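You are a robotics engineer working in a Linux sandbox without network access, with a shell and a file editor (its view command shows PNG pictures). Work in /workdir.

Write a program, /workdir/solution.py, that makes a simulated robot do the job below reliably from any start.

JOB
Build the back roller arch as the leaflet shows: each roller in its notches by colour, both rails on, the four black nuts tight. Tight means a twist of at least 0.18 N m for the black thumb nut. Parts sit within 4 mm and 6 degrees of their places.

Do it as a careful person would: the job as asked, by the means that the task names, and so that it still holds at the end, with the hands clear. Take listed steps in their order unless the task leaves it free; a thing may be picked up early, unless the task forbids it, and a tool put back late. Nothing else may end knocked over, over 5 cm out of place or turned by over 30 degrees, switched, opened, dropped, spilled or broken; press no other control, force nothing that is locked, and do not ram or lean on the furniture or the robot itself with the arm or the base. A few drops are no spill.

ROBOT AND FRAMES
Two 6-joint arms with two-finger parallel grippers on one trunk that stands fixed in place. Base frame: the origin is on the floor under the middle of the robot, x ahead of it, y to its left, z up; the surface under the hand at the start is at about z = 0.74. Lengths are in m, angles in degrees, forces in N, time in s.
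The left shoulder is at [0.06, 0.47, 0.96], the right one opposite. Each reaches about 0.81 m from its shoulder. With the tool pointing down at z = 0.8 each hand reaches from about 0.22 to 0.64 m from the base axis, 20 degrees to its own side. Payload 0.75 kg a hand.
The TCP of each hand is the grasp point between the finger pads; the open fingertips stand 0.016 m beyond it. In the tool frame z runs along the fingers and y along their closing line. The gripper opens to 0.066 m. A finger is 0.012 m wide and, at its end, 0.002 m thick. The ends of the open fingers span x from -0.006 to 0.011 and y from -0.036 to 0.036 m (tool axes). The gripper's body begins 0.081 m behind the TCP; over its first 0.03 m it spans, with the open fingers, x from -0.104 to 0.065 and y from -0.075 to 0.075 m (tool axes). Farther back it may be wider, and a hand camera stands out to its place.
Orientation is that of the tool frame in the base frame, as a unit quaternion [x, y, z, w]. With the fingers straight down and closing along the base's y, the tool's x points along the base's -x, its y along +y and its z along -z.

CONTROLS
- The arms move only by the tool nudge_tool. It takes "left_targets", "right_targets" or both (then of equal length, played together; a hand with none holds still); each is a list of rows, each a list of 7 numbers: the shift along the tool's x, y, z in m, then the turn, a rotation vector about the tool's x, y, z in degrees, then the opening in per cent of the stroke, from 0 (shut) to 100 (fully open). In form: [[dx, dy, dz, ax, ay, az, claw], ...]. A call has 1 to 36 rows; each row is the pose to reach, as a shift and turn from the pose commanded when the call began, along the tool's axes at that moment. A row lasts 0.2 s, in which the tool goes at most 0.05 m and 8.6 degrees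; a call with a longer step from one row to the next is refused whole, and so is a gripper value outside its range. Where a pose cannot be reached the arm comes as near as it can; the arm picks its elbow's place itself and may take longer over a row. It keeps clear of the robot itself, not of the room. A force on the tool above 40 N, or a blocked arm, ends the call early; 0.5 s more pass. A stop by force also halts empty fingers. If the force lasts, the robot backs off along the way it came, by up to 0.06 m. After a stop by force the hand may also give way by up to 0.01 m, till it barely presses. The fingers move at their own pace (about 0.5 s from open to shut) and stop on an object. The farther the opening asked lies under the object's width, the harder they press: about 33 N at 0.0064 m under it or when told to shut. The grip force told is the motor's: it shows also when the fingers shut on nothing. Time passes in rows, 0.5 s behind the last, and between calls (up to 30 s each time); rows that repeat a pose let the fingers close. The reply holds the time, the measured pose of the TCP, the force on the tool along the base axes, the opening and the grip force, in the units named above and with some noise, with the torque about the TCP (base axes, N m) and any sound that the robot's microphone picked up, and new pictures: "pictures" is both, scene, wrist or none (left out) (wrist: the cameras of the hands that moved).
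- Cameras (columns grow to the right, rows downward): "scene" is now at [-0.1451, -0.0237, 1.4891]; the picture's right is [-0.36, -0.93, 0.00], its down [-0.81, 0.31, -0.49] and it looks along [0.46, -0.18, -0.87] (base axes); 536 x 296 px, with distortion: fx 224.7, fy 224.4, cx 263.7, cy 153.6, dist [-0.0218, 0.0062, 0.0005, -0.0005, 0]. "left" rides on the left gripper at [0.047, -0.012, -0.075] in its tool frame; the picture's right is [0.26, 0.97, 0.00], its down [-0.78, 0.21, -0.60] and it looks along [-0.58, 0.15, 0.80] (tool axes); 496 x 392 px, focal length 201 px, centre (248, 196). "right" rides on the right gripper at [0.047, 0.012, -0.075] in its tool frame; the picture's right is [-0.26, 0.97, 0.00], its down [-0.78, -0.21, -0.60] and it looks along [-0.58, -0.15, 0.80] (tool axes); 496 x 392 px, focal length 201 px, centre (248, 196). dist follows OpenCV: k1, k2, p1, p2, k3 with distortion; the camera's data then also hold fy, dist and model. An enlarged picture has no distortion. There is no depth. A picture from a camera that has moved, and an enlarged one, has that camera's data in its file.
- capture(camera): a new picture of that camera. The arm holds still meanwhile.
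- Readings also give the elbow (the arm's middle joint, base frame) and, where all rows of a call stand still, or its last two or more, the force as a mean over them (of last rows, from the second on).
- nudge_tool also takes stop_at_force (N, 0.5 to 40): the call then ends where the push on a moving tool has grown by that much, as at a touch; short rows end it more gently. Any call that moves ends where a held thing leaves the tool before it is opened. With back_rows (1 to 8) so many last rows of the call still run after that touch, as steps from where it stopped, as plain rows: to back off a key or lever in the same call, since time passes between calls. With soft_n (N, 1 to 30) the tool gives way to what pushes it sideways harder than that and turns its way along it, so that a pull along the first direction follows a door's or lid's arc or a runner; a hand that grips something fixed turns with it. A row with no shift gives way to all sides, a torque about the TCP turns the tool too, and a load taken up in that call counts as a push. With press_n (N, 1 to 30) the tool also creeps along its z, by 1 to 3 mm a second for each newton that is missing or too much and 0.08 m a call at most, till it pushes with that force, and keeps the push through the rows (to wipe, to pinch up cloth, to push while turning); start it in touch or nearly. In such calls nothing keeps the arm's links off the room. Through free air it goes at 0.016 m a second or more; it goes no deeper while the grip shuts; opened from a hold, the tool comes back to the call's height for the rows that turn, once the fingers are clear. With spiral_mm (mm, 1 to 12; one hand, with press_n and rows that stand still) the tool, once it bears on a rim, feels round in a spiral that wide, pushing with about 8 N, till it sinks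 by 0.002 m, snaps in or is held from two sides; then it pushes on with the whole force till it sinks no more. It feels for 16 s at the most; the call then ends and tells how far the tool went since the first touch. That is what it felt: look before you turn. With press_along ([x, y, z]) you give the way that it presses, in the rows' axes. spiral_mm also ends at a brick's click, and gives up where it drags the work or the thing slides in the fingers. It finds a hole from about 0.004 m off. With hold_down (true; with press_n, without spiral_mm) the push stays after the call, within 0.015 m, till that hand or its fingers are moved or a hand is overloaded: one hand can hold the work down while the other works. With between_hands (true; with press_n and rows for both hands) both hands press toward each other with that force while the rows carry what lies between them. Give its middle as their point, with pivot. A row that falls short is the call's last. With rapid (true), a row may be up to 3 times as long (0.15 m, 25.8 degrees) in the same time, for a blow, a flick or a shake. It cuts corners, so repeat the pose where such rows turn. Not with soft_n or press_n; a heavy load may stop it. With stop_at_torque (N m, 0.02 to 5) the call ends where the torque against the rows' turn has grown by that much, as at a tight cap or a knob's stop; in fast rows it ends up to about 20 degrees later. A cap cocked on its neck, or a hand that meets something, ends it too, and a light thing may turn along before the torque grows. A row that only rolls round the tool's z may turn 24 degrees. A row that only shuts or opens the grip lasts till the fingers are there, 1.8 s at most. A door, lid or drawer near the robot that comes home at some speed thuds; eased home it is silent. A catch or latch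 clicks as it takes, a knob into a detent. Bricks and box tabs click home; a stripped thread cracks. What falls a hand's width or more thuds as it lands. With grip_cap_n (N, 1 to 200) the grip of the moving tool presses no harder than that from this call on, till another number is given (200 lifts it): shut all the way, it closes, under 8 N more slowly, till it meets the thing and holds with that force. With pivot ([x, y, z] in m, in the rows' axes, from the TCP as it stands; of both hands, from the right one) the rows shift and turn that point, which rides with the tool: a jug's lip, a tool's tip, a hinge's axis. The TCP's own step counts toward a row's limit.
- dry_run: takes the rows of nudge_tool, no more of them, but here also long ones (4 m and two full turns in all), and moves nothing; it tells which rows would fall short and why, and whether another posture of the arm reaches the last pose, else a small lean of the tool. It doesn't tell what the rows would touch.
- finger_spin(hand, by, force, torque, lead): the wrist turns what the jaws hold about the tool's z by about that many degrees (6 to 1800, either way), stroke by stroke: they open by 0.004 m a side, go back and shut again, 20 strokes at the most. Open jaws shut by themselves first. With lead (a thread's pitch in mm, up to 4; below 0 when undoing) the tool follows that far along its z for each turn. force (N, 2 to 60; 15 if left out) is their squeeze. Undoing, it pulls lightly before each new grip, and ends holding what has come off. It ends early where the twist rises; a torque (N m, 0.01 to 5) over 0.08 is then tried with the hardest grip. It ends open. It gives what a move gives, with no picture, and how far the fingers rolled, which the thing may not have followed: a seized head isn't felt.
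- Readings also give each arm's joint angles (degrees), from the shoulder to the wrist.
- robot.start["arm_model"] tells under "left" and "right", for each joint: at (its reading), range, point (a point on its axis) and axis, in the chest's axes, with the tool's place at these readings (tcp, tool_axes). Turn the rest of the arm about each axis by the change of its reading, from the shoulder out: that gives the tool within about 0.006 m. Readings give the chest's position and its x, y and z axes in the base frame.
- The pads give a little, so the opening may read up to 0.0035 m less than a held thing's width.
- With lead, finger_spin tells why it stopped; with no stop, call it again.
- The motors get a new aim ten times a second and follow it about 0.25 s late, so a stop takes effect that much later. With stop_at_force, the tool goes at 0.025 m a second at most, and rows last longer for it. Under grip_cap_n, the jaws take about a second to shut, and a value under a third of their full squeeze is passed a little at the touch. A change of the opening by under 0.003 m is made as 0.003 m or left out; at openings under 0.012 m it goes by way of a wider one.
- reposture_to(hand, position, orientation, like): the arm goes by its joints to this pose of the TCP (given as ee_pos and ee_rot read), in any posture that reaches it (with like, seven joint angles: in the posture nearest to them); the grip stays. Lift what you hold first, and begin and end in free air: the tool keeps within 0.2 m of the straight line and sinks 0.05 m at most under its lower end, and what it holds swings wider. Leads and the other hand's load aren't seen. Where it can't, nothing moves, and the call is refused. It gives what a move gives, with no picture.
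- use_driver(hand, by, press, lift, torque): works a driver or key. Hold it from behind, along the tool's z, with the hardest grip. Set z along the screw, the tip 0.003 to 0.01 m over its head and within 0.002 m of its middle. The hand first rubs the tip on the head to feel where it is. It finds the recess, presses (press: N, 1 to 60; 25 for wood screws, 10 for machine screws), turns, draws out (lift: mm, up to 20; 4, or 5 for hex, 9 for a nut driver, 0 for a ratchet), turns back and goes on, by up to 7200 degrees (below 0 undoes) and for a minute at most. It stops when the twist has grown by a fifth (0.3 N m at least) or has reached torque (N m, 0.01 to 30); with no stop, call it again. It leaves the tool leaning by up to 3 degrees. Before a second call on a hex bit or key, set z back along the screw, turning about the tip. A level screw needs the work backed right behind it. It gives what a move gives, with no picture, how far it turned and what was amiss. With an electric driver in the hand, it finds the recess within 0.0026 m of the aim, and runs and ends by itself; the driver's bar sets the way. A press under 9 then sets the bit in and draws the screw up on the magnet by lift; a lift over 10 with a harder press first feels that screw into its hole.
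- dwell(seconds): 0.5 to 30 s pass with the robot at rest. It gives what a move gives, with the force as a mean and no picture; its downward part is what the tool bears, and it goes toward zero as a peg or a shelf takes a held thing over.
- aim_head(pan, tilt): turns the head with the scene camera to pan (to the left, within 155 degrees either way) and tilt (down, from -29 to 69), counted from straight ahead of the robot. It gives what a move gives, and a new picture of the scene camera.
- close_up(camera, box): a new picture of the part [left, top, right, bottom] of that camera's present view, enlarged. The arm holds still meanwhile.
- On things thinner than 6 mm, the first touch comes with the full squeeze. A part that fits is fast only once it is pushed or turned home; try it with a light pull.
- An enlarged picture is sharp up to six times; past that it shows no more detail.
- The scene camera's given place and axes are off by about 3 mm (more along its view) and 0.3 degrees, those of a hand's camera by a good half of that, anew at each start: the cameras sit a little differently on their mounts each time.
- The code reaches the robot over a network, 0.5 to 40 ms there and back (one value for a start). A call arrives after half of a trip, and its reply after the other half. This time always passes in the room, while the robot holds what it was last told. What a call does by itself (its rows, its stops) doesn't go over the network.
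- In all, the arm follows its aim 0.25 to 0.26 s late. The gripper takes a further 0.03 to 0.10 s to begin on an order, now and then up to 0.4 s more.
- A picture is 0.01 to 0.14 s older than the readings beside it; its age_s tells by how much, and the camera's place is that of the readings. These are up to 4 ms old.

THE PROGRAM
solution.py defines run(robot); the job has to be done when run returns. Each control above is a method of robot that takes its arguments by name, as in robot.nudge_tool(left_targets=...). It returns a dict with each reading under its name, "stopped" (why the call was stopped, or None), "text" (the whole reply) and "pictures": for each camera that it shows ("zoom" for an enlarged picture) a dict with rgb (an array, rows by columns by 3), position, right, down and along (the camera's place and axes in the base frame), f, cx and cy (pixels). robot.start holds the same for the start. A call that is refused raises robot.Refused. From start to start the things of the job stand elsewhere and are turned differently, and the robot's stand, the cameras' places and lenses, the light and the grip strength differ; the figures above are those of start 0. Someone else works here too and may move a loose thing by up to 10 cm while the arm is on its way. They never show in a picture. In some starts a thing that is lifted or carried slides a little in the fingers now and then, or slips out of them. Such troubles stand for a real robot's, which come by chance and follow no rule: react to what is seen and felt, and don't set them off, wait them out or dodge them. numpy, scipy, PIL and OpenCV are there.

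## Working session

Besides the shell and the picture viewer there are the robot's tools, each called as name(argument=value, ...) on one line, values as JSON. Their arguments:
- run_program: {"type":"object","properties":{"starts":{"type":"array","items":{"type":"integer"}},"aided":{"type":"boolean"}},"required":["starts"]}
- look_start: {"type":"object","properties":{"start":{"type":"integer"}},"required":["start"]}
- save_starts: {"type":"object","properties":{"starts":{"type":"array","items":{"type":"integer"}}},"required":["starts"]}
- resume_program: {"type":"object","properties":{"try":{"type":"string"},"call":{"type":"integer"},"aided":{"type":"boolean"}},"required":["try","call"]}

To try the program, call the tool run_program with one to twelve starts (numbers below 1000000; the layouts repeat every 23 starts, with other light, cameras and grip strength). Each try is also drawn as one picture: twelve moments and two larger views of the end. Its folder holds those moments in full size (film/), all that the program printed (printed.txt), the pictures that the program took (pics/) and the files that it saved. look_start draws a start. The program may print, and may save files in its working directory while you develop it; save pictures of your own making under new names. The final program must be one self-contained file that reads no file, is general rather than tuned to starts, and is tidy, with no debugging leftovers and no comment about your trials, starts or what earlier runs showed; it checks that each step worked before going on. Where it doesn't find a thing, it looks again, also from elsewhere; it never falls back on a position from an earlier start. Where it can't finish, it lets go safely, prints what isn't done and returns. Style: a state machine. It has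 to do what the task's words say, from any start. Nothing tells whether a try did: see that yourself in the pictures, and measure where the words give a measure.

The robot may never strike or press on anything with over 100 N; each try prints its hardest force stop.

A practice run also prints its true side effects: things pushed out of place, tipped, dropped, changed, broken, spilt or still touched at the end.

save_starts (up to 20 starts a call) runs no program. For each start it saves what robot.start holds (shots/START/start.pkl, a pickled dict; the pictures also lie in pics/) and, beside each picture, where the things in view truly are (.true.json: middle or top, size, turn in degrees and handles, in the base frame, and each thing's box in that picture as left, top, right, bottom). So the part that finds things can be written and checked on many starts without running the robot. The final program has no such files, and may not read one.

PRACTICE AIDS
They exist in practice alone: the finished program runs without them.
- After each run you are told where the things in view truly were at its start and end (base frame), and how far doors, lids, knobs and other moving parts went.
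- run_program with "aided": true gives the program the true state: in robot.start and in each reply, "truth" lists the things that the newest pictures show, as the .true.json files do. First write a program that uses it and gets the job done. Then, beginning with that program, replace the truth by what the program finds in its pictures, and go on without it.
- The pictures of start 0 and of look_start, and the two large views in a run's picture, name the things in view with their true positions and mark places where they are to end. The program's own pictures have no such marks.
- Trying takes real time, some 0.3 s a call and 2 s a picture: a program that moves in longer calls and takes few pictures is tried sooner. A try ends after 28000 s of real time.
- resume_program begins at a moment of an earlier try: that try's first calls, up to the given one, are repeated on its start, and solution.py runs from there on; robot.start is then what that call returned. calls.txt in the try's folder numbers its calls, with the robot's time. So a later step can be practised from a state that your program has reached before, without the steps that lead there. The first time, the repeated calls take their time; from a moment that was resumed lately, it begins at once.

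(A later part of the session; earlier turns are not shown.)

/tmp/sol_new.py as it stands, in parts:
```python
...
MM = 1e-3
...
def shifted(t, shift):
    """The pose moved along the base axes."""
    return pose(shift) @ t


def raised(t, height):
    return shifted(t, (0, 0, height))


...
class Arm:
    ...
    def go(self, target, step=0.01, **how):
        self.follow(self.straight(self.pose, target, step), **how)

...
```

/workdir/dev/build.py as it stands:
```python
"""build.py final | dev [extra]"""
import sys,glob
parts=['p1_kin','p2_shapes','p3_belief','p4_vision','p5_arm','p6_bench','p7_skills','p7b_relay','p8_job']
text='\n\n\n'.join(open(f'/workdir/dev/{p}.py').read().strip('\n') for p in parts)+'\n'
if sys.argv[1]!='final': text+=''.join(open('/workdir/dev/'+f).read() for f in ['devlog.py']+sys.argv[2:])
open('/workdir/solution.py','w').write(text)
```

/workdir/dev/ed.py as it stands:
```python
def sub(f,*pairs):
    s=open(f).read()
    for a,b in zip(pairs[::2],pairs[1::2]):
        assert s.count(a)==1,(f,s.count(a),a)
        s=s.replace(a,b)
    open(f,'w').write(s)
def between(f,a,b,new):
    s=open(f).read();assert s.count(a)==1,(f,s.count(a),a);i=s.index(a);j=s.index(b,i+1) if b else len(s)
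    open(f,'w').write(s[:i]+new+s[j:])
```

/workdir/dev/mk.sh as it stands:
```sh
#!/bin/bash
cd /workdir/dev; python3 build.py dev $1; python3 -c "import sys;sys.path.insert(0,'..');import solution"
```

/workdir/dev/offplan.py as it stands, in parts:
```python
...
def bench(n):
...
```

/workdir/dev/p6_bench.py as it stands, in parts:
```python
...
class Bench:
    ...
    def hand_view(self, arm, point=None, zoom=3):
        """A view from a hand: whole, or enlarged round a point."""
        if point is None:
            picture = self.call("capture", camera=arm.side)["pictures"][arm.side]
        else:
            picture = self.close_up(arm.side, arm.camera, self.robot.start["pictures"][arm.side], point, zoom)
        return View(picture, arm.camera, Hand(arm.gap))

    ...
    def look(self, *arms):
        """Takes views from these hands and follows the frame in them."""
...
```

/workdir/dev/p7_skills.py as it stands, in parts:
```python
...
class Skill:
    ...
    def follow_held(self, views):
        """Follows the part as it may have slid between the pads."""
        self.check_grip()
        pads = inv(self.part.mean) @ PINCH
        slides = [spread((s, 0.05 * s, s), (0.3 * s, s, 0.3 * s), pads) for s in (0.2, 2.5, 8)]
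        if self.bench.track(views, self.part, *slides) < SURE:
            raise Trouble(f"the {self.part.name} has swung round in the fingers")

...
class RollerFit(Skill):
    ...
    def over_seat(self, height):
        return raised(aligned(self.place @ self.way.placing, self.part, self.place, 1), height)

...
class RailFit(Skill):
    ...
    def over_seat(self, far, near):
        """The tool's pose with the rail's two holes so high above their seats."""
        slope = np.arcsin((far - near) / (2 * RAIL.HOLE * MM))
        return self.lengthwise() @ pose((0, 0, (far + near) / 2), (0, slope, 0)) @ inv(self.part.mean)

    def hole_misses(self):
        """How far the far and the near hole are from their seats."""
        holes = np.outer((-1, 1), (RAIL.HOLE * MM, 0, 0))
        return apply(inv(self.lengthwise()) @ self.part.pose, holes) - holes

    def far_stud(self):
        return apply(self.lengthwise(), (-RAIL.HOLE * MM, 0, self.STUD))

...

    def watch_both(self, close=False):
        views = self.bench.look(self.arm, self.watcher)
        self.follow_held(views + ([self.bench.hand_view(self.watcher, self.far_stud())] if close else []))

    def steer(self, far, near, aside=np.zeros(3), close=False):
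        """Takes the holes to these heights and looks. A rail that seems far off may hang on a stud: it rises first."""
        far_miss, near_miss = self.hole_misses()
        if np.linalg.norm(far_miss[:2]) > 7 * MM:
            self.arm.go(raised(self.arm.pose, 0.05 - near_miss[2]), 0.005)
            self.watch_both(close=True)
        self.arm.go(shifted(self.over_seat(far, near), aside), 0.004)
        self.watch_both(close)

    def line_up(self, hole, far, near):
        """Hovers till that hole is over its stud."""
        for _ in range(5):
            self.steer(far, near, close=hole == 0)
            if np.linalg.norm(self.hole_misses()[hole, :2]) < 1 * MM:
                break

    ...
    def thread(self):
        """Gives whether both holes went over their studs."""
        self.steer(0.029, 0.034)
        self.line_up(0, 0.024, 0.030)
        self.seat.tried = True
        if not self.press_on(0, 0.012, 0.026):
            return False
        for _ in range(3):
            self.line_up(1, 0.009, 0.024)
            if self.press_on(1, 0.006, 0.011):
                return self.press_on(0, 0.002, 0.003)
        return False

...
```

```bash
cd /workdir/dev; cat p7b_relay.py p8_job.py; sed -n 295,335p p7_skills.py
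```

```text
class Relay(Skill):
    """Moves a part that lies badly to a free place, from where it can be taken as usual."""
    DETOUR = DEAREST = 60

    def rests(self, part):
        """Poses in which the part may be let go, each with a cost."""
        return [(other.home, 0) for other in self.bench.parts if other.shape is part.shape and other.home is not None]

    def spots(self, part):
        """The best few rests that are free, as seats."""
        goals = [self.frame.pose @ seat.place for seat in self.bench.seats if seat.takes(part) and not seat.part]
        return [Seat(part.name, part.shape, part.colour, inv(self.frame.pose) @ place,
                     cost + 20 * min(apart(place, goal) for goal in goals))
                for place, cost in self.rests(part)
                if self.bench.intrusion(apply(place, part.shape.corners), part) < -5 * MM]

    def placing(self, arm, grip, seat):
        return self.handling(arm, grip, self.frame.pose @ seat.place, grip.release, *self.moved)

    def over_spot(self, height):
        return raised(aligned(self.place @ self.way.placing, self.part, self.place, self.part.shape.AXIS), height)

    def set_down(self):
        self.taken_at = self.over_spot(0)
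        self.carry(self.over_spot(0.03))
        self.arm.go(self.over_spot(0.008))
        self.watch()
        self.arm.go(self.over_spot(0), 0.003)
        self.let_go()
        self.part.put(self.place, ON_TABLE[self.part.shape] + NUDGED[self.part.shape])
        if tilt_of(self.place) > 5 * DEG:
            self.part.lose()
        self.withdraw()

    def work(self, part):
        self.moved, part.relays = [part], part.relays + 1
        self.pick(self.plan([part], self.spots(part)).taking)
        self.lift(0.035)
        self.set_down()


class RollerRelay(Relay):
    GRIPS = [Grip(backed(tool_pose((0, 0, 0), np.pi / 2, pitch), -0.004), abs(pitch), *RollerFit.GRIPS[0][2:])
             for pitch in np.arange(-20, 21, 10) * DEG]
    GRIPS += [Grip(tool_pose((0, k * ROLLER.BALL_AT * MM, 0), np.pi / 2, pitch), 2, *RollerFit.GRIPS[-1][2:])
              for k in (1, -1) for pitch in np.arange(-30, 41, 10) * DEG]
    GUISES = RollerFit.GUISES


class NutRelay(Relay):
    """Also rights a nut, in two goes if it lies upside down: first on its rim, then on its foot."""
    GRIPS = NutFit.GRIPS + [Grip(backed(tool_pose((0, 0, 0.008), 0, pitch), 0.002), 1, *NutFit.GRIPS[0][2:])
                            for pitch in np.r_[-175:0:10, 45:180:10] * DEG]
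    GUISES = SPINS

    def rests(self, part):
        """On the bare table where the rails lay."""
        points = [apply(rail.home, (u, 0, 0)) for rail in self.bench.rails for u in np.arange(-0.12, 0.17, 0.04)]
        points = sorted(points, key=lambda point: np.linalg.norm(point - part.pose[:3, 3]))[:8]
        turns = [(np.eye(3), 0)]
        if tilt_of(part.pose) > 60 * DEG:
            points = points[::2]
            turns += [(rot((0, 0, yaw)) @ rot((0, tilt * DEG, 0)), cost) for yaw in np.arange(0, 360, 45) * DEG
                      for tilt, cost in ((25, 3), (90, 12), (100, 13))]
        places = [(pose(point, turn), cost) for point in points for turn, cost in turns]
        return [(raised(place, TABLE_Z - apply(place, NUT.corners)[:, 2].min()), cost) for place, cost in places]


class RailOffer(Skill):
    """Takes a stray rail near one end, by its flanks or its faces, and holds it out for the other hand to fit."""
    GRIPS = [Grip(pose(np.array([u, 0, arc(u) + RAIL.THICK / 2]) * MM, (0, np.arctan(arc(u - 0.5) - arc(u + 0.5)), 0))
                  @ pose(turn=(roll * DEG, 0, 0)) @ tool_pose((0, 0, 0.0012), 0, pitch * DEG), 0, (0.005, 0.0185),
                  0.026 if roll else 0.034, 0.032)
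             for u, roll, pitch in grid((-160, -110), (-90, 0, 90), range(-15, 46, 15))]
    GUISES = RailFit.GUISES

    def takings(self, rail):
        """Ways to take the rail. The hand may lean across its faces, since the squeeze rolls it flush."""
        for arm, grip, lean in itertools.product(self.arms, self.GRIPS, np.arange(-30, 31, 15) * DEG):
            if lean == 0 or grip.opening < 0.03:
                point = (grip.tool @ PINCH)[:3, 3]
                tool = backed(pose(point, (lean, 0, 0)) @ pose(-point) @ grip.tool, 0.005 * abs(lean))
                cost, taking = self.handling(arm, grip._replace(tool=tool), rail.pose, grip.opening, rail)
                yield cost + 8 * abs(lean) + self.bench.failures[rail, arm, id(grip)], arm, grip, tool, taking

    def offer(self):
        """The tool's pose with the rail's free end toward the other hand and rolled to suit both."""
        arm, taker, options = self.arm, self.bench.other(self.arm), []
        for x, yaw, roll in grid((0.35, 0.41, 0.47), (60, 90, 120), (-50, -40, 0, 40, 50)):
            place = pose((x, 0, TABLE_Z + 0.12), rot((0, 0, -SIDES[arm.side] * yaw * DEG)) @ rot((roll * DEG, 0, 0)))
            tool, theirs = place @ inv(self.part.mean), [place @ grip.tool for grip in RailFit.GRIPS[2:5]]
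            if min(tilt_of(tool), tilt_of(theirs[-1])) > 110 * DEG:
                taking = min(effort(taker, other) + 2 * max(0, abs(taker.joints_for(other)[5]) - 120 * DEG)
                             for other in theirs)
                leaning = 4 * (tool[2, 2] + theirs[0][2, 2])
                options.append((effort(arm, tool) + taking + leaning + abs(yaw - 90) / 60 + 5 * x, tool))
        return cheapest(options, "other hand")[1]

    def work(self, rail):
        _, arm, self.grip, tool, taking = cheapest(self.takings(rail), "rail")
        self.arm, self.part, rail.relays = arm, rail, rail.relays + 1
        rail.put(rail.pose @ taking @ inv(tool), spread(4, 2))
        self.pick(tool)
        rail.mean = rail.mean @ tool @ inv(self.grip.tool)
        self.lift(0.04)
        start, offer = arm.pose, self.offer()
        turn = arm.heading(offer) - arm.heading(start)
        clear = (0.42, 0.16 * SIDES[arm.side], CLEAR_Z)
        self.carry(*(pose(clear, rot((0, 0, share * turn)) @ start[:3, :3]) for share in (0, 0.5, 1)), offer)

    def leave(self):
        self.let_go()
        self.withdraw()
        self.bench.park(self.arm)


# ---------------------------------------------------------------- the job

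class Job:
    """A state machine: each state does its work and gives the next state."""
    FITS = {ROLLER: RollerFit, RAIL: RailFit, NUT: NutFit}
    RELAYS = {ROLLER: RollerRelay, NUT: NutRelay}
    PATIENCE = 12  # troubles and detours since a seat was last filled

    def __init__(self, robot):
        self.robot, self.bench = robot, Bench(robot)
        self.skill, self.setbacks, self.most_done = None, 0, 0
        self.shifts = self.draws = 0

    def run(self):
        state = self.survey
        while state:
            try:
                state = state()
            except (Trouble, self.robot.Refused, np.linalg.LinAlgError) as trouble:
                print("Trouble:", trouble)
                self.setbacks += 1
                state = self.recover if self.setbacks < self.PATIENCE + 3 else self.report

    def open_seats(self):
        """The unfinished seats of the first unfinished stage."""
        return next(filter(None, ([seat for seat in stage if not seat.done] for stage in self.bench.stages)), [])

    def lacking(self):
        """Whether something is still to be found for the next step."""
        seats = [seat for seat in self.open_seats() if not seat.part]
        return not self.bench.frame.found or bool(seats) and len(self.bench.spares(seats[0])) < len(seats)

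    def strays(self):
        """The loose parts of the present stage that can't be taken as usual."""
        return [part for part in self.bench.parts if part.loose and part.shape is self.open_seats()[0].shape
                and (part.awkward or tilt_of(part.pose) > 12 * DEG or self.bench.on_frame(part))]

    def survey(self):
        self.bench.look_from_head()
        return self.search

    def search(self):
        """Follows up the hints, and looks over the table with the hands while something is lacking."""
        bench = self.bench
        middle = bench.frame.pose[1, 3] if bench.frame.found else 0
        spots = [(x, middle + aside) for aside in (-0.25, 0, 0.25) for x in (0.42, 0.64)]
        while True:
            for part in bench.parts:
                while part.hints and not part.found:
                    bench.inspect(part, part.next_hint())
            if not spots or not self.lacking():
                break
            bench.look_from_above(*spots.pop())
        if not bench.frame.found:
            raise Trouble("the frame is not to be seen")
        return self.decide

    def decide(self):
        bench, seats = self.bench, self.open_seats()
        done = sum(seat.done for seat in bench.seats)
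        if done > self.most_done:
            self.most_done, self.setbacks = done, 0
        if not seats or self.setbacks >= self.PATIENCE:
            return self.finish
        if not done and self.shifts < 3 and FrameShift(bench).best_place() is not None:
            return self.shift_frame
        if seats[0].shape is RAIL and self.draws < 4 and max(map(EndDraw(bench).wanted, bench.arms.values())) > 0.012:
            return self.draw_end
        if self.strays():
            return self.hand_over if seats[0].shape is RAIL else self.relay
        return self.assemble

    def relay(self):
        part = self.strays()[0]
        self.skill = self.RELAYS[part.shape](self.bench)
        self.skill.work(part)
        self.setbacks += 1
        return self.decide if part.found else self.survey

    def hand_over(self):
        rail, giver, taker = self.strays()[0], RailOffer(self.bench), RailFit(self.bench)
        self.skill = giver
        giver.work(rail)
        taker.take_over(rail, self.open_seats())
        giver.leave()
        self.skill = taker
        taker.watch()
        taker.carry(taker.over_seat(0.05, 0.055))
        taker.fit()
        return self.survey

    def shift_frame(self):
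        self.shifts += 1
        self.skill = FrameShift(self.bench)
        self.skill.work()
        return self.decide

    def draw_end(self):
        self.draws += 1
        self.skill = EndDraw(self.bench)
        self.skill.work()
        return self.decide

    def assemble(self):
        seats = self.open_seats()
        self.skill = self.FITS[seats[0].shape](self.bench)
        self.skill.work(seats)
        more_alike = any(seat.shape is seats[0].shape for seat in self.open_seats())
        return self.decide if more_alike and not self.lacking() else self.survey

    def recover(self):
        if self.skill:
            self.skill.abandon()
        for arm in self.bench.arms.values():
            for part in self.bench.parts:
                if part.parent is arm:
                    part.lose()
            if arm.claw == 0:
                arm.back_off()
        return self.survey if self.setbacks < self.PATIENCE else self.finish

    def finish(self):
        for arm in self.bench.arms.values():
            self.bench.park(arm)
        return self.report

    def report(self):
        undone = [seat.name for seat in self.bench.seats if not seat.done]
        print("Not done: " + ", ".join(undone) if undone else "The arch is built.")


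def run(robot):
    Job(robot).run()

    def reconsider(self):
        """Chooses the hand's lean at the seat anew for the way the roller has come to sit in the fingers."""
        tool = self.grip.tool @ inv(self.place @ self.way.placing) @ self.over_seat(0)
        _, placing = cheapest([self.placing(self.arm, self.grip._replace(tool=tool), self.seat)], self.seat.name)
        self.way = self.way._replace(placing=placing)

    def axle_misses(self):
        """How far the axle is from its seat in each notch (frame axes)."""
        now = inv(self.place) @ self.part.pose
        ends = np.outer((1, -1), (0, FRAME.STUD[1] * MM, 0))
        return apply(now, ends * np.sign(now[1, 1])) - ends

    def in_notches(self, aside, along, above):
        misses = self.axle_misses()
        return (np.abs(misses[:, :2]) < (aside, along)).all() and (misses[:, 2] < above).all()

    def lower(self):
        """Gives whether the axle went down into both notches."""
        for _ in range(3):
            self.arm.go(self.over_seat(0.019), 0.008)
            self.arm.settle(self.over_seat(0.019), 1 * MM)
            self.watch()
            if np.abs(self.axle_misses()[:, :2]).max() < 1.8 * MM:
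                break
        self.seat.tried, aside = True, np.zeros(3)
        for height in (0.005, 0.006, 0.008):
            self.arm.go(shifted(self.over_seat(0.001), aside), 0.005)
            self.watch()
            if self.in_notches(0.003, 0.004, height):
                return True
            aside = against((self.part.pose - self.place)[:3, 3])
        return False

    def work(self, seats):
        self.pick(self.plan(self.bench.spares(seats[0]), seats).taking)
        self.lift(0.05)
        self.reconsider()
        self.carry(self.over_seat(0.045))
        if not any(self.lower() for _ in range(3)):
            raise Trouble(f"the {self.part.name} does not go into its notches")
```

```bash
cd /workdir/dev; cat p5_arm.py
```

```text
# ---------------------------------------------------------------- arms

OPEN = 0.066
PINCH = pose((0.003, 0, 0.011), (0, 0.8 * DEG, 0))  # amid the pads near their tips, in line with the wrist
CLEAR_Z = TABLE_Z + 0.135
PLAY = 0.05
STIFFNESS = np.array([1.0, 1.0, 1.0, 0.4, 0.4, 0.3]) / DEG
IN_PLANE = np.array([False, True, True, False, True, False])  # the joints that move the tool in the arm's own plane


def friction(side, q):
    """How far each aim must lead its joint to bear the weight, and how much more to move it either way."""
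    lever = levers(side, q)
    load = np.array([0, lever[1] @ (0.55, 1.8, 0.35), lever[2] @ (0, 0.7, 0.7), 2.5 * lever[3, 2], lever[4, 2], 0])
    return -load * DEG, np.array([0.14, 0.19 + 0.54 * abs(load[1]), 0.38, 0.12, 0.15, 0.11]) * DEG


def eased(steps):
    """Shares of a way, with shorter steps at both ends."""
    count = int(np.ceil(steps)) + (2 if steps > 2 else 0) or 1
    sizes = np.minimum(np.minimum(np.arange(1, count + 1), np.arange(count, 0, -1)), 3)
    return np.cumsum(sizes) / sizes.sum()


def tool_pose(position, heading, pitch=0.0, roll=0.0):
    """Pinches a point from above with the camera toward the heading; pitch and roll swing the tips ahead and left."""
    return pose(position, rot((0, 0, heading)) @ rot((roll, 0, 0)) @ rot((0, -pitch, 0)) @ DOWN) @ inv(PINCH)


class Arm:
    """One arm. Its pose is the true one, as far as the cameras have shown how it differs from the readings."""

    def __init__(self, bench, side):
        self.bench, self.belief, self.side = bench, bench.belief, side
        start, belief = bench.robot.start, bench.belief
        self.base = Body(belief, spread(1.5, 0.1), pose(shoulder(side)))
        self.mean = np.zeros(15)  # six joint offsets, six shares of play, three flexes under weight
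        self.slot = belief.add(self, np.diag(np.r_[0.8, 0.8, 1, 3, 2, 3, [PLAY] * 6, [0.7] * 3] * DEG) ** 2)
        self.q = read_joints(side, start)
        self.read(start)
        mount = inv(forward(side, self.q)) @ camera_pose(start["pictures"][side])
        self.camera = Body(belief, spread(2, 0.25), mount, self)
        self.aim, self.aim_known = forward(side, self.q), False
        self.claw = OPEN
        self.drag = np.zeros(6)  # by how much the joints have been falling short in small moves

    # where it is

    def read(self, reply):
        q = read_joints(self.side, reply)
        kept = np.exp(-np.abs(q - self.q).sum() / (25 * DEG))
        self.mean[6:12] *= kept
        play = slice(self.slot.start + 6, self.slot.start + 12)
        self.belief.fade(play, kept, np.eye(6) * (PLAY * DEG) ** 2 * (1 - kept ** 2))
        self.q, self.gap, self.torque = q, reply[self.side + "_finger_gap"], np.array(reply[self.side + "_torque"])

    def error_slopes(self, q):
        return np.hstack([np.eye(6), np.eye(6), np.diag(levers(self.side, q)[:, 2])[:, [1, 2, 4]]])

    def misplacement(self):
        return self.base.pose @ pose(-shoulder(self.side))

    def pose_at(self, q):
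        return self.misplacement() @ forward(self.side, q + self.error_slopes(q) @ self.mean)

    @property
    def pose(self):
        return self.pose_at(self.q)

    def state(self):
        by_error = self.error_slopes(self.q)
        _, axes, places = chain(self.side, self.q + by_error @ self.mean)
        slopes = self.base.state()[1]
        slopes[:, self.slot] = np.vstack([np.cross(places, axes).T, axes.T]) @ by_error
        return self.pose, slopes

    def correct(self, step):
        self.mean += step

    def joints_for(self, tool):
        """The readings at which the tool truly has this pose."""
        true = inverse(self.side, inv(self.misplacement()) @ tool)
        q = true - self.error_slopes(true) @ self.mean
        return true - self.error_slopes(q) @ self.mean

    def strain(self, *tools):
        """How near the worst of these poses is to the end of the arm's reach: 0 if well within, inf if beyond."""
        joints = np.array([self.joints_for(tool) for tool in tools])
        room = np.minimum(joints - JOINT_LOW, JOINT_HIGH - joints).min(0) / DEG
        return np.square(np.maximum(0, 1 - room / (5, 5, 24, 12, 12, 12))).sum() if room.min() > 0 else np.inf

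    def bearing(self, point):
        """The heading from the shoulder to a point."""
        x, y, _ = point - shoulder(self.side)
        return np.arctan2(y, x)

    def heading(self, tool):
        """Where the hand's camera points round the upright, counted so that the wrist's limits are not passed."""
        bearing = self.bearing(tool[:3, 3])
        return bearing + wrap(yaw_of(tool @ pose(turn=DOWN)) - bearing)

    def reach(self, tool):
        q = np.clip(self.joints_for(tool), JOINT_LOW - JOINT_SLACK, JOINT_HIGH + JOINT_SLACK)
        if apart(self.pose_at(q), tool) > 0.02:
            raise Trouble("a pose is out of reach")
        return q

    # how it is driven

    def aim_for(self, q, way=0, press=0.0):
        """The aim that brings the joints to q, moving them the given ways, and presses down with the given force."""
        sag, band = friction(self.side, q)
        load = sum(part.shape.WEIGHT for part in self.bench.parts if part.parent is self)
        lead = levers(self.side, q)[:, 2] * (press - load) / STIFFNESS
        return forward(self.side, q + sag + band * way + lead)

    def fix_aim(self):
        """Commands the present pose outright, since rows count from a command that isn't told."""
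        aim = self.aim_for(self.q)
        try:
            self.bench.call("reposture_to", hand=self.side, position=aim[:3, 3].tolist(),
                            orientation=Rotation.from_matrix(aim[:3, :3]).as_quat().tolist(),
                            like=np.insert(self.q / DEG, 2, 0).tolist())
            self.aim, self.aim_known = aim, True
        except self.bench.robot.Refused:
            pass  # the reckoned command serves till the next attempt

    def send(self, aims, **options):
        """Plays these aims, putting in more rows where a step is too long."""
        if not self.aim_known:
            self.fix_aim()
        filled = [self.aim]
        for aim in aims:
            last = filled[-1]
            step = twist(inv(last) @ aim)
            count = int(max(np.linalg.norm(step[:3]) / 0.045, np.linalg.norm(step[3:]) / (8.3 * DEG))) + 1
            filled += [blend(last, aim, (k + 1) / count) for k in range(count)]
        for first in range(1, len(filled), 36):
            back, self.aim = inv(self.aim), filled[first:first + 36][-1]
            rows = [[*np.round(twist(back @ aim) / [1, 1, 1, DEG, DEG, DEG], 7).tolist(), 100 * self.claw / OPEN]
                    for aim in filled[first:first + 36]]
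            reply = self.bench.call("nudge_tool", pictures="none", **{self.side + "_targets": rows}, **options)
            if reply["stopped"] or "out of reach" in reply["text"]:
                self.aim, self.aim_known = forward(self.side, self.q), False
                raise Stopped(reply["stopped"] or "a pose is out of reach")

    def follow(self, path, press=0.0, **options):
        """Takes the joints along a path, lets them come to rest and eases off."""
        ways = np.clip(np.diff([self.q] + list(path), axis=0) * len(path) / (0.04 * DEG), -1, 1)
        aims = [self.aim_for(q, way) for q, way in zip(path, ways)]
        self.send(aims + [self.aim_for(path[-1], way, press) for way in (ways[-1], ways[-1], 0)], **options)

    def straight(self, start, end, step):
        """Joint readings along a straight way of the tool."""
        way = twist(inv(start) @ end)
        length = max(np.linalg.norm(way[:3]), 0.25 * np.linalg.norm(way[3:]))
        return [self.reach(blend(start, end, share)) for share in eased(length / step)]

    def swing(self, start, end, step=0.035):
        """A straight way in the joints, in which the tool goes about one step a row."""
        turn = np.abs(end - start)
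        length = max(apart(forward(self.side, end), forward(self.side, start)), 0.55 * turn[:3].max(), 0.2 * turn.sum())
        return [start + (end - start) * share for share in eased(length / step)]

    def go(self, target, step=0.01, **how):
        self.follow(self.straight(self.pose, target, step), **how)

    def go_by(self, stops, step):
        legs = [leg for leg in zip([self.pose] + stops, stops) if np.abs(leg[0] - leg[1]).max() > 0.002]
        self.follow([q for leg in legs for q in self.straight(*leg, step)] or [self.q])

    def above(self, tool, z=CLEAR_Z):
        """The pose over this one at that height or more, drawn in if the arm is too short."""
        high = raised(tool, max(0, z - tool[2, 3]))
        inward = unit((shoulder(self.side) - high[:3, 3]) * (1, 1, 0))
        for drawn_in in np.arange(0, 0.08, 0.005):
            if self.strain(shifted(high, drawn_in * inward)) < 0.6:
                return shifted(high, drawn_in * inward)
        return high

    def travel(self, target, step=0.035):
        """Goes up, across and down to the target."""
        out, over = self.above(self.pose), self.above(target)
        path = self.straight(self.pose, out, 0.02) if apart(self.pose, out) > 0.002 else [self.q]
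        path += self.swing(path[-1], self.reach(over), step)
        self.follow(path + (self.straight(over, target, 0.02) if apart(over, target) > 0.002 else []))
        self.aim_known = False  # the reckoning may drift on a long way

    def settle(self, target, within, tries=4):
        """Corrects till the tool is within so many m of the target sideways (three times that in height)."""
        goal = self.reach(target)
        tool, axes, places = chain(self.side, goal)
        slopes = np.cross(axes, (tool @ PINCH)[:3, 3] - places) * (1, 1, 0.33)
        for _ in range(tries):
            miss = goal - self.q
            if np.linalg.norm(miss @ slopes) < within:
                break
            off = [np.linalg.norm(miss * group @ slopes) > 0.5 * within for group in (IN_PLANE, ~IN_PLANE)]
            ways = np.sign(miss) * np.where(IN_PLANE, *off)
            ends = np.where(ways, goal, self.q)
            self.send([self.aim_for(ends + max(k, 0) * ways * self.drag, k * ways) for k in (-1, -1, 1, 1, 1, 0)])
            self.drag = np.clip(self.drag + 0.3 * ways * (goal - self.q), -0.05 * DEG, 0.25 * DEG)
        else:
            self.aim_known = np.linalg.norm((goal - self.q) @ slopes) < 3 * MM

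    def set_claw(self, opening, rows=2):
        self.claw = float(np.clip(opening, 0, OPEN))
        if not self.aim_known:
            self.fix_aim()
        self.send([self.aim] * rows)

    def back_off(self):
        """Opens the fingers if they are shut, and draws them back."""
        if self.claw == 0:
            self.set_claw(self.gap + 0.012)
        self.go(backed(self.pose, 0.02))
```

```bash
cd /workdir/dev; cat > edit14.py <<'EOF'
from ed import *
between('p7_skills.py','    def watch_both(self, close=False):','    def line_up(self','''    def watch_both(self, aloft=False):
        """Follows the rail in its own hand's view and in the watcher's close-up, aloft first in the whole view."""
        own, whole = self.bench.look(self.arm, self.watcher)
        if aloft:
            self.follow_held([own, whole])
        self.follow_held([self.bench.hand_view(self.watcher, self.far_stud()), own])

    def steer(self, far, near, aside=np.zeros(3), aloft=False):
        """Takes the holes to these heights and looks. A rail that seems far off may hang on a stud: it rises first."""
        far_miss, near_miss = self.hole_misses()
        if np.linalg.norm(far_miss[:2]) > 7 * MM:
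            self.arm.go(raised(self.arm.pose, 0.05 - near_miss[2]), 0.005)
            self.watch_both(aloft=True)
        self.arm.go(shifted(self.over_seat(far, near), aside), 0.004)
        self.watch_both(aloft)

''')
sub('p7_skills.py','self.steer(far, near, close=hole == 0)','self.steer(far, near)',
 'self.steer(0.029, 0.034)','self.steer(0.029, 0.034, aloft=True)',
 '        self.watch_both(close=True)\n        if not any','        self.watch_both(aloft=True)\n        if not any')
EOF
python3 edit14.py; ./mk.sh; grep -n "close=" p*.py; awk 'length>120' p[1-8]*.py; sed -n 42,200p mock.py | cut -c1-220; cat res.py | cut -c1-250
```

```text
    if np.abs(np.diff(q0,axis=0)).max()>25*DEG: OUT.append('!jump')
    arm.q=path[-1]
    if 'stop_at_torque' in o and CUR['job'].skill.miss()[2]<.0005: raise Stopped('torque')
Arm.follow=follow
def settle(arm,target,*a): arm.q=arm.reach(target)
Arm.settle=settle
def set_claw(arm,opening,*a,**k):
    arm.claw=float(np.clip(opening,0,OPEN));arm.gap=arm.claw or np.mean(CUR['job'].skill.grip.width)
Arm.set_claw=set_claw
Bench.track=lambda *a:.8
Bench.hand_view=lambda *a:None
Bench.review=lambda *a:None
Bench.aim_head=Bench.scene_view=lambda *a:None
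NutFit.twist=lambda s:.4
_pick=Skill.pick
def pick(s,t):
    _pick(s,t)
    if s.part.shape is not FRAME: s.part.mean=PINCH@untwist(CUR['rng'].normal(size=6)*[.001,0,.001,0,.03,0])@inv(PINCH)@s.part.mean
Skill.pick=pick
def one(seed,tweak=None):
    n=seed%23;OUT.clear();b=bench(n);rng=CUR['rng']=np.random.default_rng(seed)
    for a in b.arms.values(): a.mean[:6]=rng.normal(size=6)*np.array([.5,.5,.7,2.5,2,2.5])*DEG
    CUR['yc']=b.frame.pose[1,3];CUR['lx']=LEAF[n]
    j=Job.__new__(Job);S_B=S.Bench;S.Bench=lambda r:b;j.__init__(b.robot);S.Bench=S_B;b.robot.Refused=ZeroDivisionError;CUR['job']=j
    if tweak: tweak(b,rng)
    t0=time.process_time()
    try: j.run()
    except Exception: OUT.append(traceback.format_exc()[-400:])
    return f'{seed} '+' '.join(OUT).replace('The arch is built.','OK')+f' {time.process_time()-t0:.0f}s'
LEAF={n:[t for t in things(n) if 'rest' in t['name']][0]['centre'][0]+.39 for n in range(23)}
if __name__=='__main__':
    from multiprocessing import Pool
    for l in Pool(2).imap(one,eval(sys.argv[1])): _=sys.stdout.write(l+'\n')
"""res.py RUN CALL [extra code file]: builds a solution that resumes from the frozen job at that call"""
import sys,base64,pickle,subprocess
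from lg import *
run,call=sys.argv[1],int(sys.argv[2])
N=notes(run);js=[n for n in N if n[0]=='job'];j=[n for n in js if n[1]<=call][-1]
print('job states',[n[1] for n in js],'-> resume at call',j[1])
st=load(run)[0][2]
meta={c:{k:(np.asarray(v).tolist() if k!='rgb' else v.shape) for k,v in p.items() if k in('rgb','f','cx','cy')} for c,p in st['pictures'].items()}
open('x_res.py','w').write(f'''
BLOB={base64.b64encode(j[2])!r}
def main(robot):
    robot.n={j[1]}*0
    robot.start=dict(robot.start,pictures={{c:dict(p,rgb=np.zeros(p['rgb'],np.uint8)) for c,p in {meta!r}.items()}})
    robot.log[0]=('start',{{}},robot.strip(robot.start))
    job=thaw(robot,base64.b64decode(BLOB));job.setbacks=0
    for a in job.bench.arms.values(): a.aim_known=False;a.__dict__.setdefault("drag",np.zeros(6))
    tweak(job)
    job.survey0,job.survey=job.survey,lambda:(job.__dict__.pop('survey'),job.decide)[1]
    job.run();print('t',LOG.t,'cpu',round(time.process_time()))
def tweak(job): pass
'''+(open(sys.argv[3]).read() if len(sys.argv)>3 else ''))
subprocess.run(['./mk.sh','x_res.py'])
```

```bash
cd /workdir/dev; OMP_NUM_THREADS=1 timeout 500 python3 mock.py "range(0,23,4)" | cut -c1-250; ./mk.sh
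```

```text
0 ^^^^^^^^^^^^^^^^^^^^^^^^^^^^^^^^^^^^^^^^^^^^^^^^^^^^^^^^^^^^^^^^^
                    like=np.insert(self.q / DEG, 2, 0).tolist())
                    ^^^^^^^^^^^^^^^^^^^^^^^^^^^^^^^^^^^^^^^^^^^^
  File "/workdir/solution.py", line 1111, in call
    reply = getattr(self.robot, control)(**arguments)
            ~~~~~~~^^^^^^^^^^^^^^^^^^^^^
AttributeError: 'R' object has no attribute 'reposture_to'
 2s
4 ^^^^^^^^^^^^^^^^^^^^^^^^^^^^^^^^^^^^^^^^^^^^^^^^^^^^^^^^^^^^^^^^^
                    like=np.insert(self.q / DEG, 2, 0).tolist())
                    ^^^^^^^^^^^^^^^^^^^^^^^^^^^^^^^^^^^^^^^^^^^^
  File "/workdir/solution.py", line 1111, in call
    reply = getattr(self.robot, control)(**arguments)
            ~~~~~~~^^^^^^^^^^^^^^^^^^^^^
AttributeError: 'R' object has no attribute 'reposture_to'
 2s
8 ^^^^^^^^^^^^^^^^^^^^^^^^^^^^^^^^^^^^^^^^^^^^^^^^^^^^^^^^^^^^^^^^^
                    like=np.insert(self.q / DEG, 2, 0).tolist())
                    ^^^^^^^^^^^^^^^^^^^^^^^^^^^^^^^^^^^^^^^^^^^^
  File "/workdir/solution.py", line 1111, in call
    reply = getattr(self.robot, control)(**arguments)
            ~~~~~~~^^^^^^^^^^^^^^^^^^^^^
AttributeError: 'R' object has no attribute 'reposture_to'
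 2s
12 ^^^^^^^^^^^^^^^^^^^^^^^^^^^^^^^^^^^^^^^^^^^^^^^^^^^^^^^^^^^^^^^^^
                    like=np.insert(self.q / DEG, 2, 0).tolist())
                    ^^^^^^^^^^^^^^^^^^^^^^^^^^^^^^^^^^^^^^^^^^^^
  File "/workdir/solution.py", line 1111, in call
    reply = getattr(self.robot, control)(**arguments)
            ~~~~~~~^^^^^^^^^^^^^^^^^^^^^
AttributeError: 'R' object has no attribute 'reposture_to'
 2s
16 ^^^^^^^^^^^^^^^^^^^^^^^^^^^^^^^^^^^^^^^^^^^^^^^^^^^^^^^^^^^^^^^^^
                    like=np.insert(self.q / DEG, 2, 0).tolist())
                    ^^^^^^^^^^^^^^^^^^^^^^^^^^^^^^^^^^^^^^^^^^^^
  File "/workdir/solution.py", line 1111, in call
    reply = getattr(self.robot, control)(**arguments)
            ~~~~~~~^^^^^^^^^^^^^^^^^^^^^
AttributeError: 'R' object has no attribute 'reposture_to'
 2s
20 ^^^^^^^^^^^^^^^^^^^^^^^^^^^^^^^^^^^^^^^^^^^^^^^^^^^^^^^^^^^^^^^^^
                    like=np.insert(self.q / DEG, 2, 0).tolist())
                    ^^^^^^^^^^^^^^^^^^^^^^^^^^^^^^^^^^^^^^^^^^^^
  File "/workdir/solution.py", line 1111, in call
    reply = getattr(self.robot, control)(**arguments)
            ~~~~~~~^^^^^^^^^^^^^^^^^^^^^
AttributeError: 'R' object has no attribute 'reposture_to'
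 2s
```

```bash
cd /workdir/dev; sed -i 's/^Arm.settle=settle$/Arm.settle=settle;Arm.fix_aim=lambda s:None/' mock.py; OMP_NUM_THREADS=1 timeout 500 python3 mock.py "range(0,23,4)" | cut -c1-250; ./mk.sh; mkdir -p old/v44; cp p[1-8]*.py old/v44/
```

```text
0 Dl485/97 OK 15s
4 Dl486/97 OK 15s
8 Dl478/98 OK 15s
12 Dl503/103 OK 15s
16 Dl509/92 OK 15s
20 Dr529/83 Dl520/86 T[start>plan>cheapest] RELAY:nuL5(41,41) OK 18s
```

run_program(starts=[440664,304382,255531,320313])

```text
start 440664: the program ran to its end; ended at 2271 s after 1080 calls; force stops 0; side effects: none; picture: runs/044_start440664/film.png
truly, at the start (base frame, m): roller frame middle [0.58, -0.074, 0.771], turned -97.0 degrees; beige roller middle [0.391, -0.037, 0.768], turned -91.0 degrees; teal roller middle [0.388, -0.205, 0.768], turned -91.0 degrees; black roller middle [0.394, 0.075, 0.768], turned -91.0 degrees; black roller middle [0.389, -0.149, 0.768], turned -91.0 degrees; teal roller middle [0.393, 0.019, 0.768], turned -91.0 degrees; beige roller middle [0.39, -0.093, 0.768], turned -91.0 degrees; curved keeper rail middle [0.523, 0.147, 0.765], turned 1.0 degrees; curved keeper rail middle [0.494, -0.301, 0.765], turned 2.0 degrees; black thumb nut middle [0.443, 0.206, 0.747], turned -162.0 degrees; black thumb nut middle [0.662, 0.205, 0.747], turned -149.0 degrees; black thumb nut middle [0.473, -0.362, 0.747], turned 100.0 degrees; black thumb nut middle [0.743, -0.296, 0.747], turned -178.0 degrees; ribbed roller rest middle [0.391, -0.065, 0.745], turned -91.0 degrees; blue plug middle [0.335, -0.468, 0.747], turned -90.0 degrees; yellow plug middle [0.37, -0.468, 0.747], turned -90.0 degrees
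truly, at the end (base frame, m): roller frame middle [0.486, -0.067, 0.771], turned -86.0 degrees; beige roller middle [0.478, 0.053, 0.767], turned -86.0 degrees; teal roller middle [0.492, -0.139, 0.784], turned -86.0 degrees; black roller middle [0.486, -0.043, 0.793], turned -86.0 degrees; black roller middle [0.488, -0.091, 0.793], turned -86.0 degrees; teal roller middle [0.482, 0.004, 0.785], turned -86.0 degrees; beige roller middle [0.496, -0.187, 0.767], turned -86.0 degrees; curved keeper rail middle [0.43, -0.071, 0.785], turned -86.0 degrees; curved keeper rail middle [0.541, -0.063, 0.785], turned 94.0 degrees; black thumb nut middle [0.418, 0.093, 0.776], turned 98.0 degrees; black thumb nut middle [0.529, 0.101, 0.776], turned -137.0 degrees; black thumb nut middle [0.442, -0.236, 0.776], turned 20.0 degrees; black thumb nut middle [0.554, -0.228, 0.776], turned -179.0 degrees; blue plug middle [0.335, -0.468, 0.747], turned -90.0 degrees; yellow plug middle [0.37, -0.468, 0.747], turned -90.0 degrees; green plug middle [0.405, -0.468, 0.747], turned -90.0 degrees
[121] Trouble: the black roller does not go into its notches
[865] Trouble: no way to reach the next place
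[1037] Trouble: stopped in row 3 (right hand): the held thing left the tool; the commanded pose is now the measured one
[1080] The arch is built.
[1080] t 2269.8 cpu 118

start 304382: the program ran to its end; ended at 2043 s after 956 calls; force stops 0; side effects: none; picture: runs/044_start304382/film.png
truly, at the start (base frame, m): roller frame middle [0.52, -0.115, 0.771], turned -90.0 degrees; beige roller middle [0.367, -0.099, 0.768], turned -91.0 degrees; teal roller middle [0.364, -0.267, 0.768], turned -91.0 degrees; black roller middle [0.369, 0.013, 0.768], turned -91.0 degrees; black roller middle [0.365, -0.211, 0.768], turned -91.0 degrees; teal roller middle [0.368, -0.043, 0.768], turned -91.0 degrees; beige roller middle [0.366, -0.155, 0.768], turned -91.0 degrees; curved keeper rail middle [0.519, 0.103, 0.765], turned 0.0 degrees; curved keeper rail middle [0.52, -0.376, 0.765], turned 0.0 degrees; black thumb nut middle [0.35, 0.156, 0.747], turned 55.0 degrees; black thumb nut middle [0.471, 0.152, 0.747], turned -51.0 degrees; black thumb nut middle [0.334, -0.442, 0.747], turned -178.0 degrees; black thumb nut middle [0.44, -0.33, 0.747], turned 2.0 degrees; ribbed roller rest middle [0.366, -0.127, 0.745], turned -91.0 degrees; green plug middle [0.405, -0.518, 0.747], turned -90.0 degrees; yellow plug middle [0.37, -0.518, 0.747], turned -90.0 degrees
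truly, at the end (base frame, m): roller frame middle [0.467, -0.102, 0.771], turned -86.0 degrees; beige roller middle [0.459, 0.017, 0.767], turned -86.0 degrees; teal roller middle [0.474, -0.174, 0.784], turned -86.0 degrees; black roller middle [0.467, -0.079, 0.793], turned -86.0 degrees; black roller middle [0.468, -0.126, 0.793], turned -86.0 degrees; teal roller middle [0.461, -0.031, 0.785], turned -86.0 degrees; beige roller middle [0.477, -0.222, 0.767], turned -86.0 degrees; curved keeper rail middle [0.411, -0.106, 0.785], turned -86.0 degrees; curved keeper rail middle [0.523, -0.099, 0.785], turned 94.0 degrees; black thumb nut middle [0.401, 0.059, 0.776], turned 84.0 degrees; black thumb nut middle [0.513, 0.066, 0.776], turned -21.0 degrees; black thumb nut middle [0.422, -0.271, 0.776], turned -116.0 degrees; black thumb nut middle [0.534, -0.263, 0.776], turned 35.0 degrees; blue plug middle [0.335, -0.518, 0.747], turned -90.0 degrees; yellow plug middle [0.37, -0.518, 0.747], turned -90.0 degrees; green plug middle [0.405, -0.518, 0.747], turned -90.0 degrees
[956] The arch is built.
[956] t 2042.0 cpu 93

start 255531: the program ran to its end; ended at 2028 s after 956 calls; force stops 0; side effects: none; picture: runs/044_start255531/film.png
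truly, at the start (base frame, m): roller frame middle [0.574, -0.106, 0.771], turned -89.0 degrees; beige roller middle [0.364, -0.069, 0.768], turned -90.0 degrees; teal roller middle [0.365, -0.237, 0.768], turned -90.0 degrees; black roller middle [0.363, 0.043, 0.768], turned -90.0 degrees; black roller middle [0.364, -0.181, 0.768], turned -90.0 degrees; teal roller middle [0.363, -0.013, 0.768], turned -90.0 degrees; beige roller middle [0.364, -0.125, 0.768], turned -90.0 degrees; curved keeper rail middle [0.513, 0.114, 0.765], turned 3.0 degrees; curved keeper rail middle [0.494, -0.358, 0.765], turned -13.0 degrees; black thumb nut middle [0.484, 0.171, 0.747], turned 135.0 degrees; black thumb nut middle [0.628, 0.167, 0.747], turned 179.0 degrees; black thumb nut middle [0.433, -0.444, 0.747], turned 111.0 degrees; black thumb nut middle [0.63, -0.45, 0.747], turned 137.0 degrees; ribbed roller rest middle [0.364, -0.097, 0.745], turned -90.0 degrees; orange plug middle [0.44, -0.518, 0.747], turned -90.0 degrees; green plug middle [0.405, -0.518, 0.747], turned -90.0 degrees
truly, at the end (base frame, m): roller frame middle [0.472, -0.094, 0.771], turned -83.0 degrees; beige roller middle [0.458, 0.025, 0.767], turned -83.0 degrees; teal roller middle [0.48, -0.165, 0.784], turned -83.0 degrees; black roller middle [0.471, -0.07, 0.793], turned -83.0 degrees; black roller middle [0.473, -0.118, 0.793], turned -84.0 degrees; teal roller middle [0.463, -0.023, 0.785], turned -83.0 degrees; beige roller middle [0.486, -0.213, 0.767], turned -83.0 degrees; curved keeper rail middle [0.416, -0.1, 0.785], turned -83.0 degrees; curved keeper rail middle [0.528, -0.087, 0.785], turned 97.0 degrees; black thumb nut middle [0.396, 0.063, 0.776], turned 28.0 degrees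; black thumb nut middle [0.508, 0.077, 0.776], turned -168.0 degrees; black thumb nut middle [0.436, -0.264, 0.776], turned -2.0 degrees; black thumb nut middle [0.548, -0.251, 0.776], turned -171.0 degrees; blue plug middle [0.335, -0.518, 0.747], turned -90.0 degrees; yellow plug middle [0.37, -0.518, 0.747], turned -90.0 degrees; green plug middle [0.405, -0.518, 0.747], turned -90.0 degrees
[956] The arch is built.
[956] t 2027.3 cpu 96

start 320313: the program ran to its end; ended at 2026 s after 929 calls; force stops 0; side effects: none; picture: runs/044_start320313/film.png
truly, at the start (base frame, m): roller frame middle [0.578, -0.033, 0.771], turned -86.0 degrees; beige roller middle [0.392, 0.004, 0.768], turned -89.0 degrees; teal roller middle [0.396, -0.164, 0.768], turned -89.0 degrees; black roller middle [0.39, 0.116, 0.768], turned -89.0 degrees; black roller middle [0.394, -0.108, 0.768], turned -89.0 degrees; teal roller middle [0.391, 0.06, 0.768], turned -89.0 degrees; beige roller middle [0.393, -0.052, 0.768], turned -89.0 degrees; curved keeper rail middle [0.513, 0.198, 0.765], turned 1.0 degrees; curved keeper rail middle [0.512, -0.261, 0.765], turned 1.0 degrees; black thumb nut middle [0.47, 0.261, 0.747], turned 178.0 degrees; black thumb nut middle [0.568, 0.267, 0.747], turned 98.0 degrees; black thumb nut middle [0.383, -0.314, 0.747], turned 38.0 degrees; black thumb nut middle [0.593, -0.347, 0.747], turned 80.0 degrees; ribbed roller rest middle [0.393, -0.024, 0.745], turned -89.0 degrees; blue plug middle [0.335, -0.418, 0.747], turned -90.0 degrees; yellow plug middle [0.37, -0.418, 0.747], turned -90.0 degrees
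truly, at the end (base frame, m): roller frame middle [0.478, -0.016, 0.771], turned -89.0 degrees; beige roller middle [0.476, 0.103, 0.767], turned -89.0 degrees; teal roller middle [0.479, -0.088, 0.784], turned -90.0 degrees; black roller middle [0.476, 0.007, 0.793], turned -89.0 degrees; black roller middle [0.478, -0.041, 0.793], turned -89.0 degrees; teal roller middle [0.476, 0.055, 0.785], turned -89.0 degrees; beige roller middle [0.481, -0.136, 0.767], turned -89.0 degrees; curved keeper rail middle [0.533, -0.015, 0.785], turned -89.0 degrees; curved keeper rail middle [0.421, -0.017, 0.785], turned 91.0 degrees; black thumb nut middle [0.42, 0.148, 0.776], turned -167.0 degrees; black thumb nut middle [0.532, 0.15, 0.776], turned -16.0 degrees; black thumb nut middle [0.424, -0.182, 0.776], turned 66.0 degrees; black thumb nut middle [0.536, -0.18, 0.776], turned 125.0 degrees; blue plug middle [0.335, -0.418, 0.747], turned -90.0 degrees; yellow plug middle [0.37, -0.418, 0.747], turned -90.0 degrees; green plug middle [0.405, -0.418, 0.747], turned -90.0 degrees
[929] The arch is built.
[929] t 2025.3 cpu 92
```

```bash
cd /workdir/dev; cat q31.py | cut -c1-200; python3 q31.py 044 2>&1 | tail -20; cat d.sh; ./d.sh 044_start440664 90 140 200; ./d.sh 044_start440664 1000 1080 200
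```

```text
import glob,re,os,numpy as np
for pat in ('035','038','040','043'):
    out=[]
    for run in sorted(glob.glob(f'/workdir/runs/{pat}*')):
        n=None;big=0
        for l in open(run+'/dbg.txt'):
            if re.search(r'plan (far|near) rail',l): n=0;big=0
            elif n is not None and 'follow_held' in l:
                n+=1;m=np.array(l.split('miss')[1].strip(' []\n').split(),float)
                if n>3 and len(m)==6 and np.hypot(*m[:2])>7: big+=1
            elif n is not None and ('SEATED' in l or 'Trouble' in l): out.append(f"{n}{'' if 'SEATED' in l else 'x'}{'!'*min(big,3)}");n=None
    print(pat,' '.join(out))
035 23 17 14 9 13 9 11 10 9 10 10 10 12 13 13 11 12 18 11 21 15 10 10 14
038 12 19 14 11 13 14 19 9 14 12 17 11 15 10 12 14 11 31x! 9 13 12 9 15 12 9
040 13 11 10 11 18 9 0x 21 26 11 12 9 13 0x 0x 0x 0x 12 0x 14 13 0x 13 13 12 13 13 13 21!! 10 13
043 15 12 11 9 10 14 13 9 45x 48x! 9 41x 15 9 12 26 14 9 11 70x!!! 9 14 11 12 13 15
#!/bin/bash
# d.sh run from to
awk -v a=$2 -v b=$3 '{n=substr($1,2)+0; if(n>=a&&n<=b) print}' /workdir/runs/$1/dbg.txt | sed 's/  */ /g; s/Skill\.//; s/\[ /[/g' | cut -c1-${4:-190}
[90 t164] follow_held [nan 0.7] in hand [-1.78 -0.06 -4.02] d [-0.9 2.8 -1. -0. -0.1 3.9] miss [115.2 147.5 25.2 124.5 147.9 22.4]
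[93 t168] follow_held [0.74 0.71] in hand [-1.48 -0.06 -4.82] d [0.1 0.1 0. 1.1 -0.1 -1.7] miss [2.4 -1.9 42.4 2. -1.8 46.7]
[96 t173] follow_held [0.69 0.78] in hand [-0.36 -0.37 -5.5 ] d [0.4 -1. 0.9 -0.2 0.7 -0.3] miss [0.5 2. 22.1 -0.3 2. 21.8]
[98 t174] follow_held [0.66 0.8 ] in hand [-0.47 -0.48 -5.59] d [0.1 0. 0.1 0.1 0.3 -0.2] miss [-0.1 0.7 19.8 0.2 0.7 19.8]
[100 t177] follow_held [0.66 0.82] in hand [-0.39 -0.6 -6.16] d [0.1 -0.2 0.5 -1.5 0.4 -0.2] miss [-0.1 -1.1 11. -2.5 -1.1 9.3]
[102 t179] follow_held [0.66 0.83] in hand [-0.36 -0.65 -6.27] d [0. -0. 0.1 -0. 0.1 -0.1] miss [-0.1 -1.1 10.8 -0.3 -1.1 12.4]
[104 t182] follow_held [0.66 0.82] in hand [-0.37 -0.67 -6.25] d [0. -0. -0. 0.1 0.1 -0. ] miss [-0. -1.1 10.2 -0.9 -1.1 11.4]
[107 t185] follow_held [0.66 0.79] in hand [-0.42 -0.68 -6.19] d [0. 0. -0.1 0.1 0. 0. ] miss [0.5 -0.2 17.6 1.1 -0.2 17.6]
[109 t188] follow_held [0.65 0.81] in hand [-0.46 -0.7 -6.34] d [0. -0. 0.2 -0.1 0.1 -0.1] miss [-0.8 -1.3 11.4 -1.1 -1.3 11.8]
[111 t190] follow_held [0.66 0.82] in hand [-0.51 -0.71 -6.47] d [0. -0. 0.1 -0.2 0. -0. ] miss [-0.7 -1.3 10.9 0.6 -1.3 10.1]
[113 t192] follow_held [0.67 0.83] in hand [-0.55 -0.72 -6.51] d [0. -0. 0. -0.1 0. -0. ] miss [0.6 -1.1 10.6 1.3 -1.1 10.9]
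[115 t194] follow_held [0.67 0.78] in hand [-0.61 -0.73 -6.14] d [0. 0.1 -0.3 1.5 0. 0. ] miss [-1.3 -0.5 16.5 0.9 -0.5 18.6]
[117 t197] follow_held [0.67 0.81] in hand [-0.81 -0.75 -6.41] d [0. -0. 0.3 -0.3 0.1 -0.1] miss [-2.8 -1.4 13.9 -3. -1.4 14.1]
[119 t200] follow_held [0.66 0.81] in hand [-0.69 -0.74 -6.52] d [-0. -0. 0.2 -0.3 0. -0. ] miss [-1.6 -1.4 13.6 0. -1.4 12.6]
[121 t202] follow_held [0.67 0.81] in hand [-0.66 -0.75 -6.56] d [0. -0. 0. -0.1 0. -0. ] miss [-0.3 -1.3 11.3 1.1 -1.3 10.2]
[121 t202] PRINT Trouble: the black roller does not go into its notches
[133 t232] finds 133 black roller [(0.82, [394, 76, 774], 3), (0.78, [382, 75, 790], 5), (0.73, [374, 74, 801], 6), (0.63, [379, 74, 794], 71)]
[134 t232] finds 134 black roller [(0.8, [397, 77, 769], 0), (0.77, [393, 77, 776], 3), (0.72, [384, 76, 787], 3), (0.64, [379, 75, 795], 4)]
[135 t232] finds 135 black roller [(0.8, [398, 77, 769], 3), (0.79, [396, 77, 771], 4), (0.79, [394, 77, 774], 3), (0.74, [386, 76, 784], 4)]
[135 t232] Bench.look_from_head missing ['black roller']
[139 t242] finds 139 black roller [(0.73, [395, 82, 773], 3), (0.73, [395, 82, 773], 2), (0.73, [395, 81, 773], 2), (0.72, [395, 81, 773], 2)]
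[1007 t2152] NutFit.regrip [0.83 0.83] [-0.02 -0.07 0.11] off [0.1 0.8 1.1 -0.1 -0. 0.1] 24.40 frame [495.7 -60.7 97.2]
[1008 t2161] !! stopped 1008 stopped in row 30 (right hand): the torque grew by the amount asked; the commanded pose is now the measured one
[1008 t2161] resists [-0.02 -0.07 0. ]
[1015 t2173] NutFit.regrip [0.83 0.76] [-0.1 0.03 -0.17] off [-0.3 0.2 1.1 -0. -0. -0.2] 24.60 frame [494.7 -61.3 97. ]
[1037 t2203] !! stopped 1037 stopped in row 3 (right hand): the held thing left the tool; the commanded pose is now the measured one
[1037 t2203] PRINT Trouble: stopped in row 3 (right hand): the held thing left the tool; the commanded pose is now the measured one
[1045 t2215] Bench.look_from_head missing []
[1052 t2231] NutFit.regrip [0.79 0.77] [0. 0.05 -0.1 ] off [0.3 0.3 0.1 -0. 0.2 -0.1] 24.60 frame [487.8 -63.6 94.3]
[1053 t2232] !! stopped 1053 stopped in row 5 (right hand): the torque grew by the amount asked; the commanded pose is now the measured one
[1053 t2232] resists [0. 0.05 -0.1 ]
[1059 t2239] NutFit.regrip [0.77 0.8 ] [0.02 0.1 -0.07] off [-0.7 -0.1 0.2 0. 0.1 -0.1] 24.60 frame [487.4 -63.8 94.2]
[1072 t2257] tighten [8 18 24 30 20 22 15 8 13 5 12 28 35]
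[1074 t2259] SEATED far right nut [0.77 0.8 ] [0. 0.1 -0.1 -0. -0. 0. ]
[1080 t2270] Bench.look_from_head missing []
[1080 t2270] PRINT The arch is built.
[1080 t2270] PRINT t 2269.80 cpu 118
```

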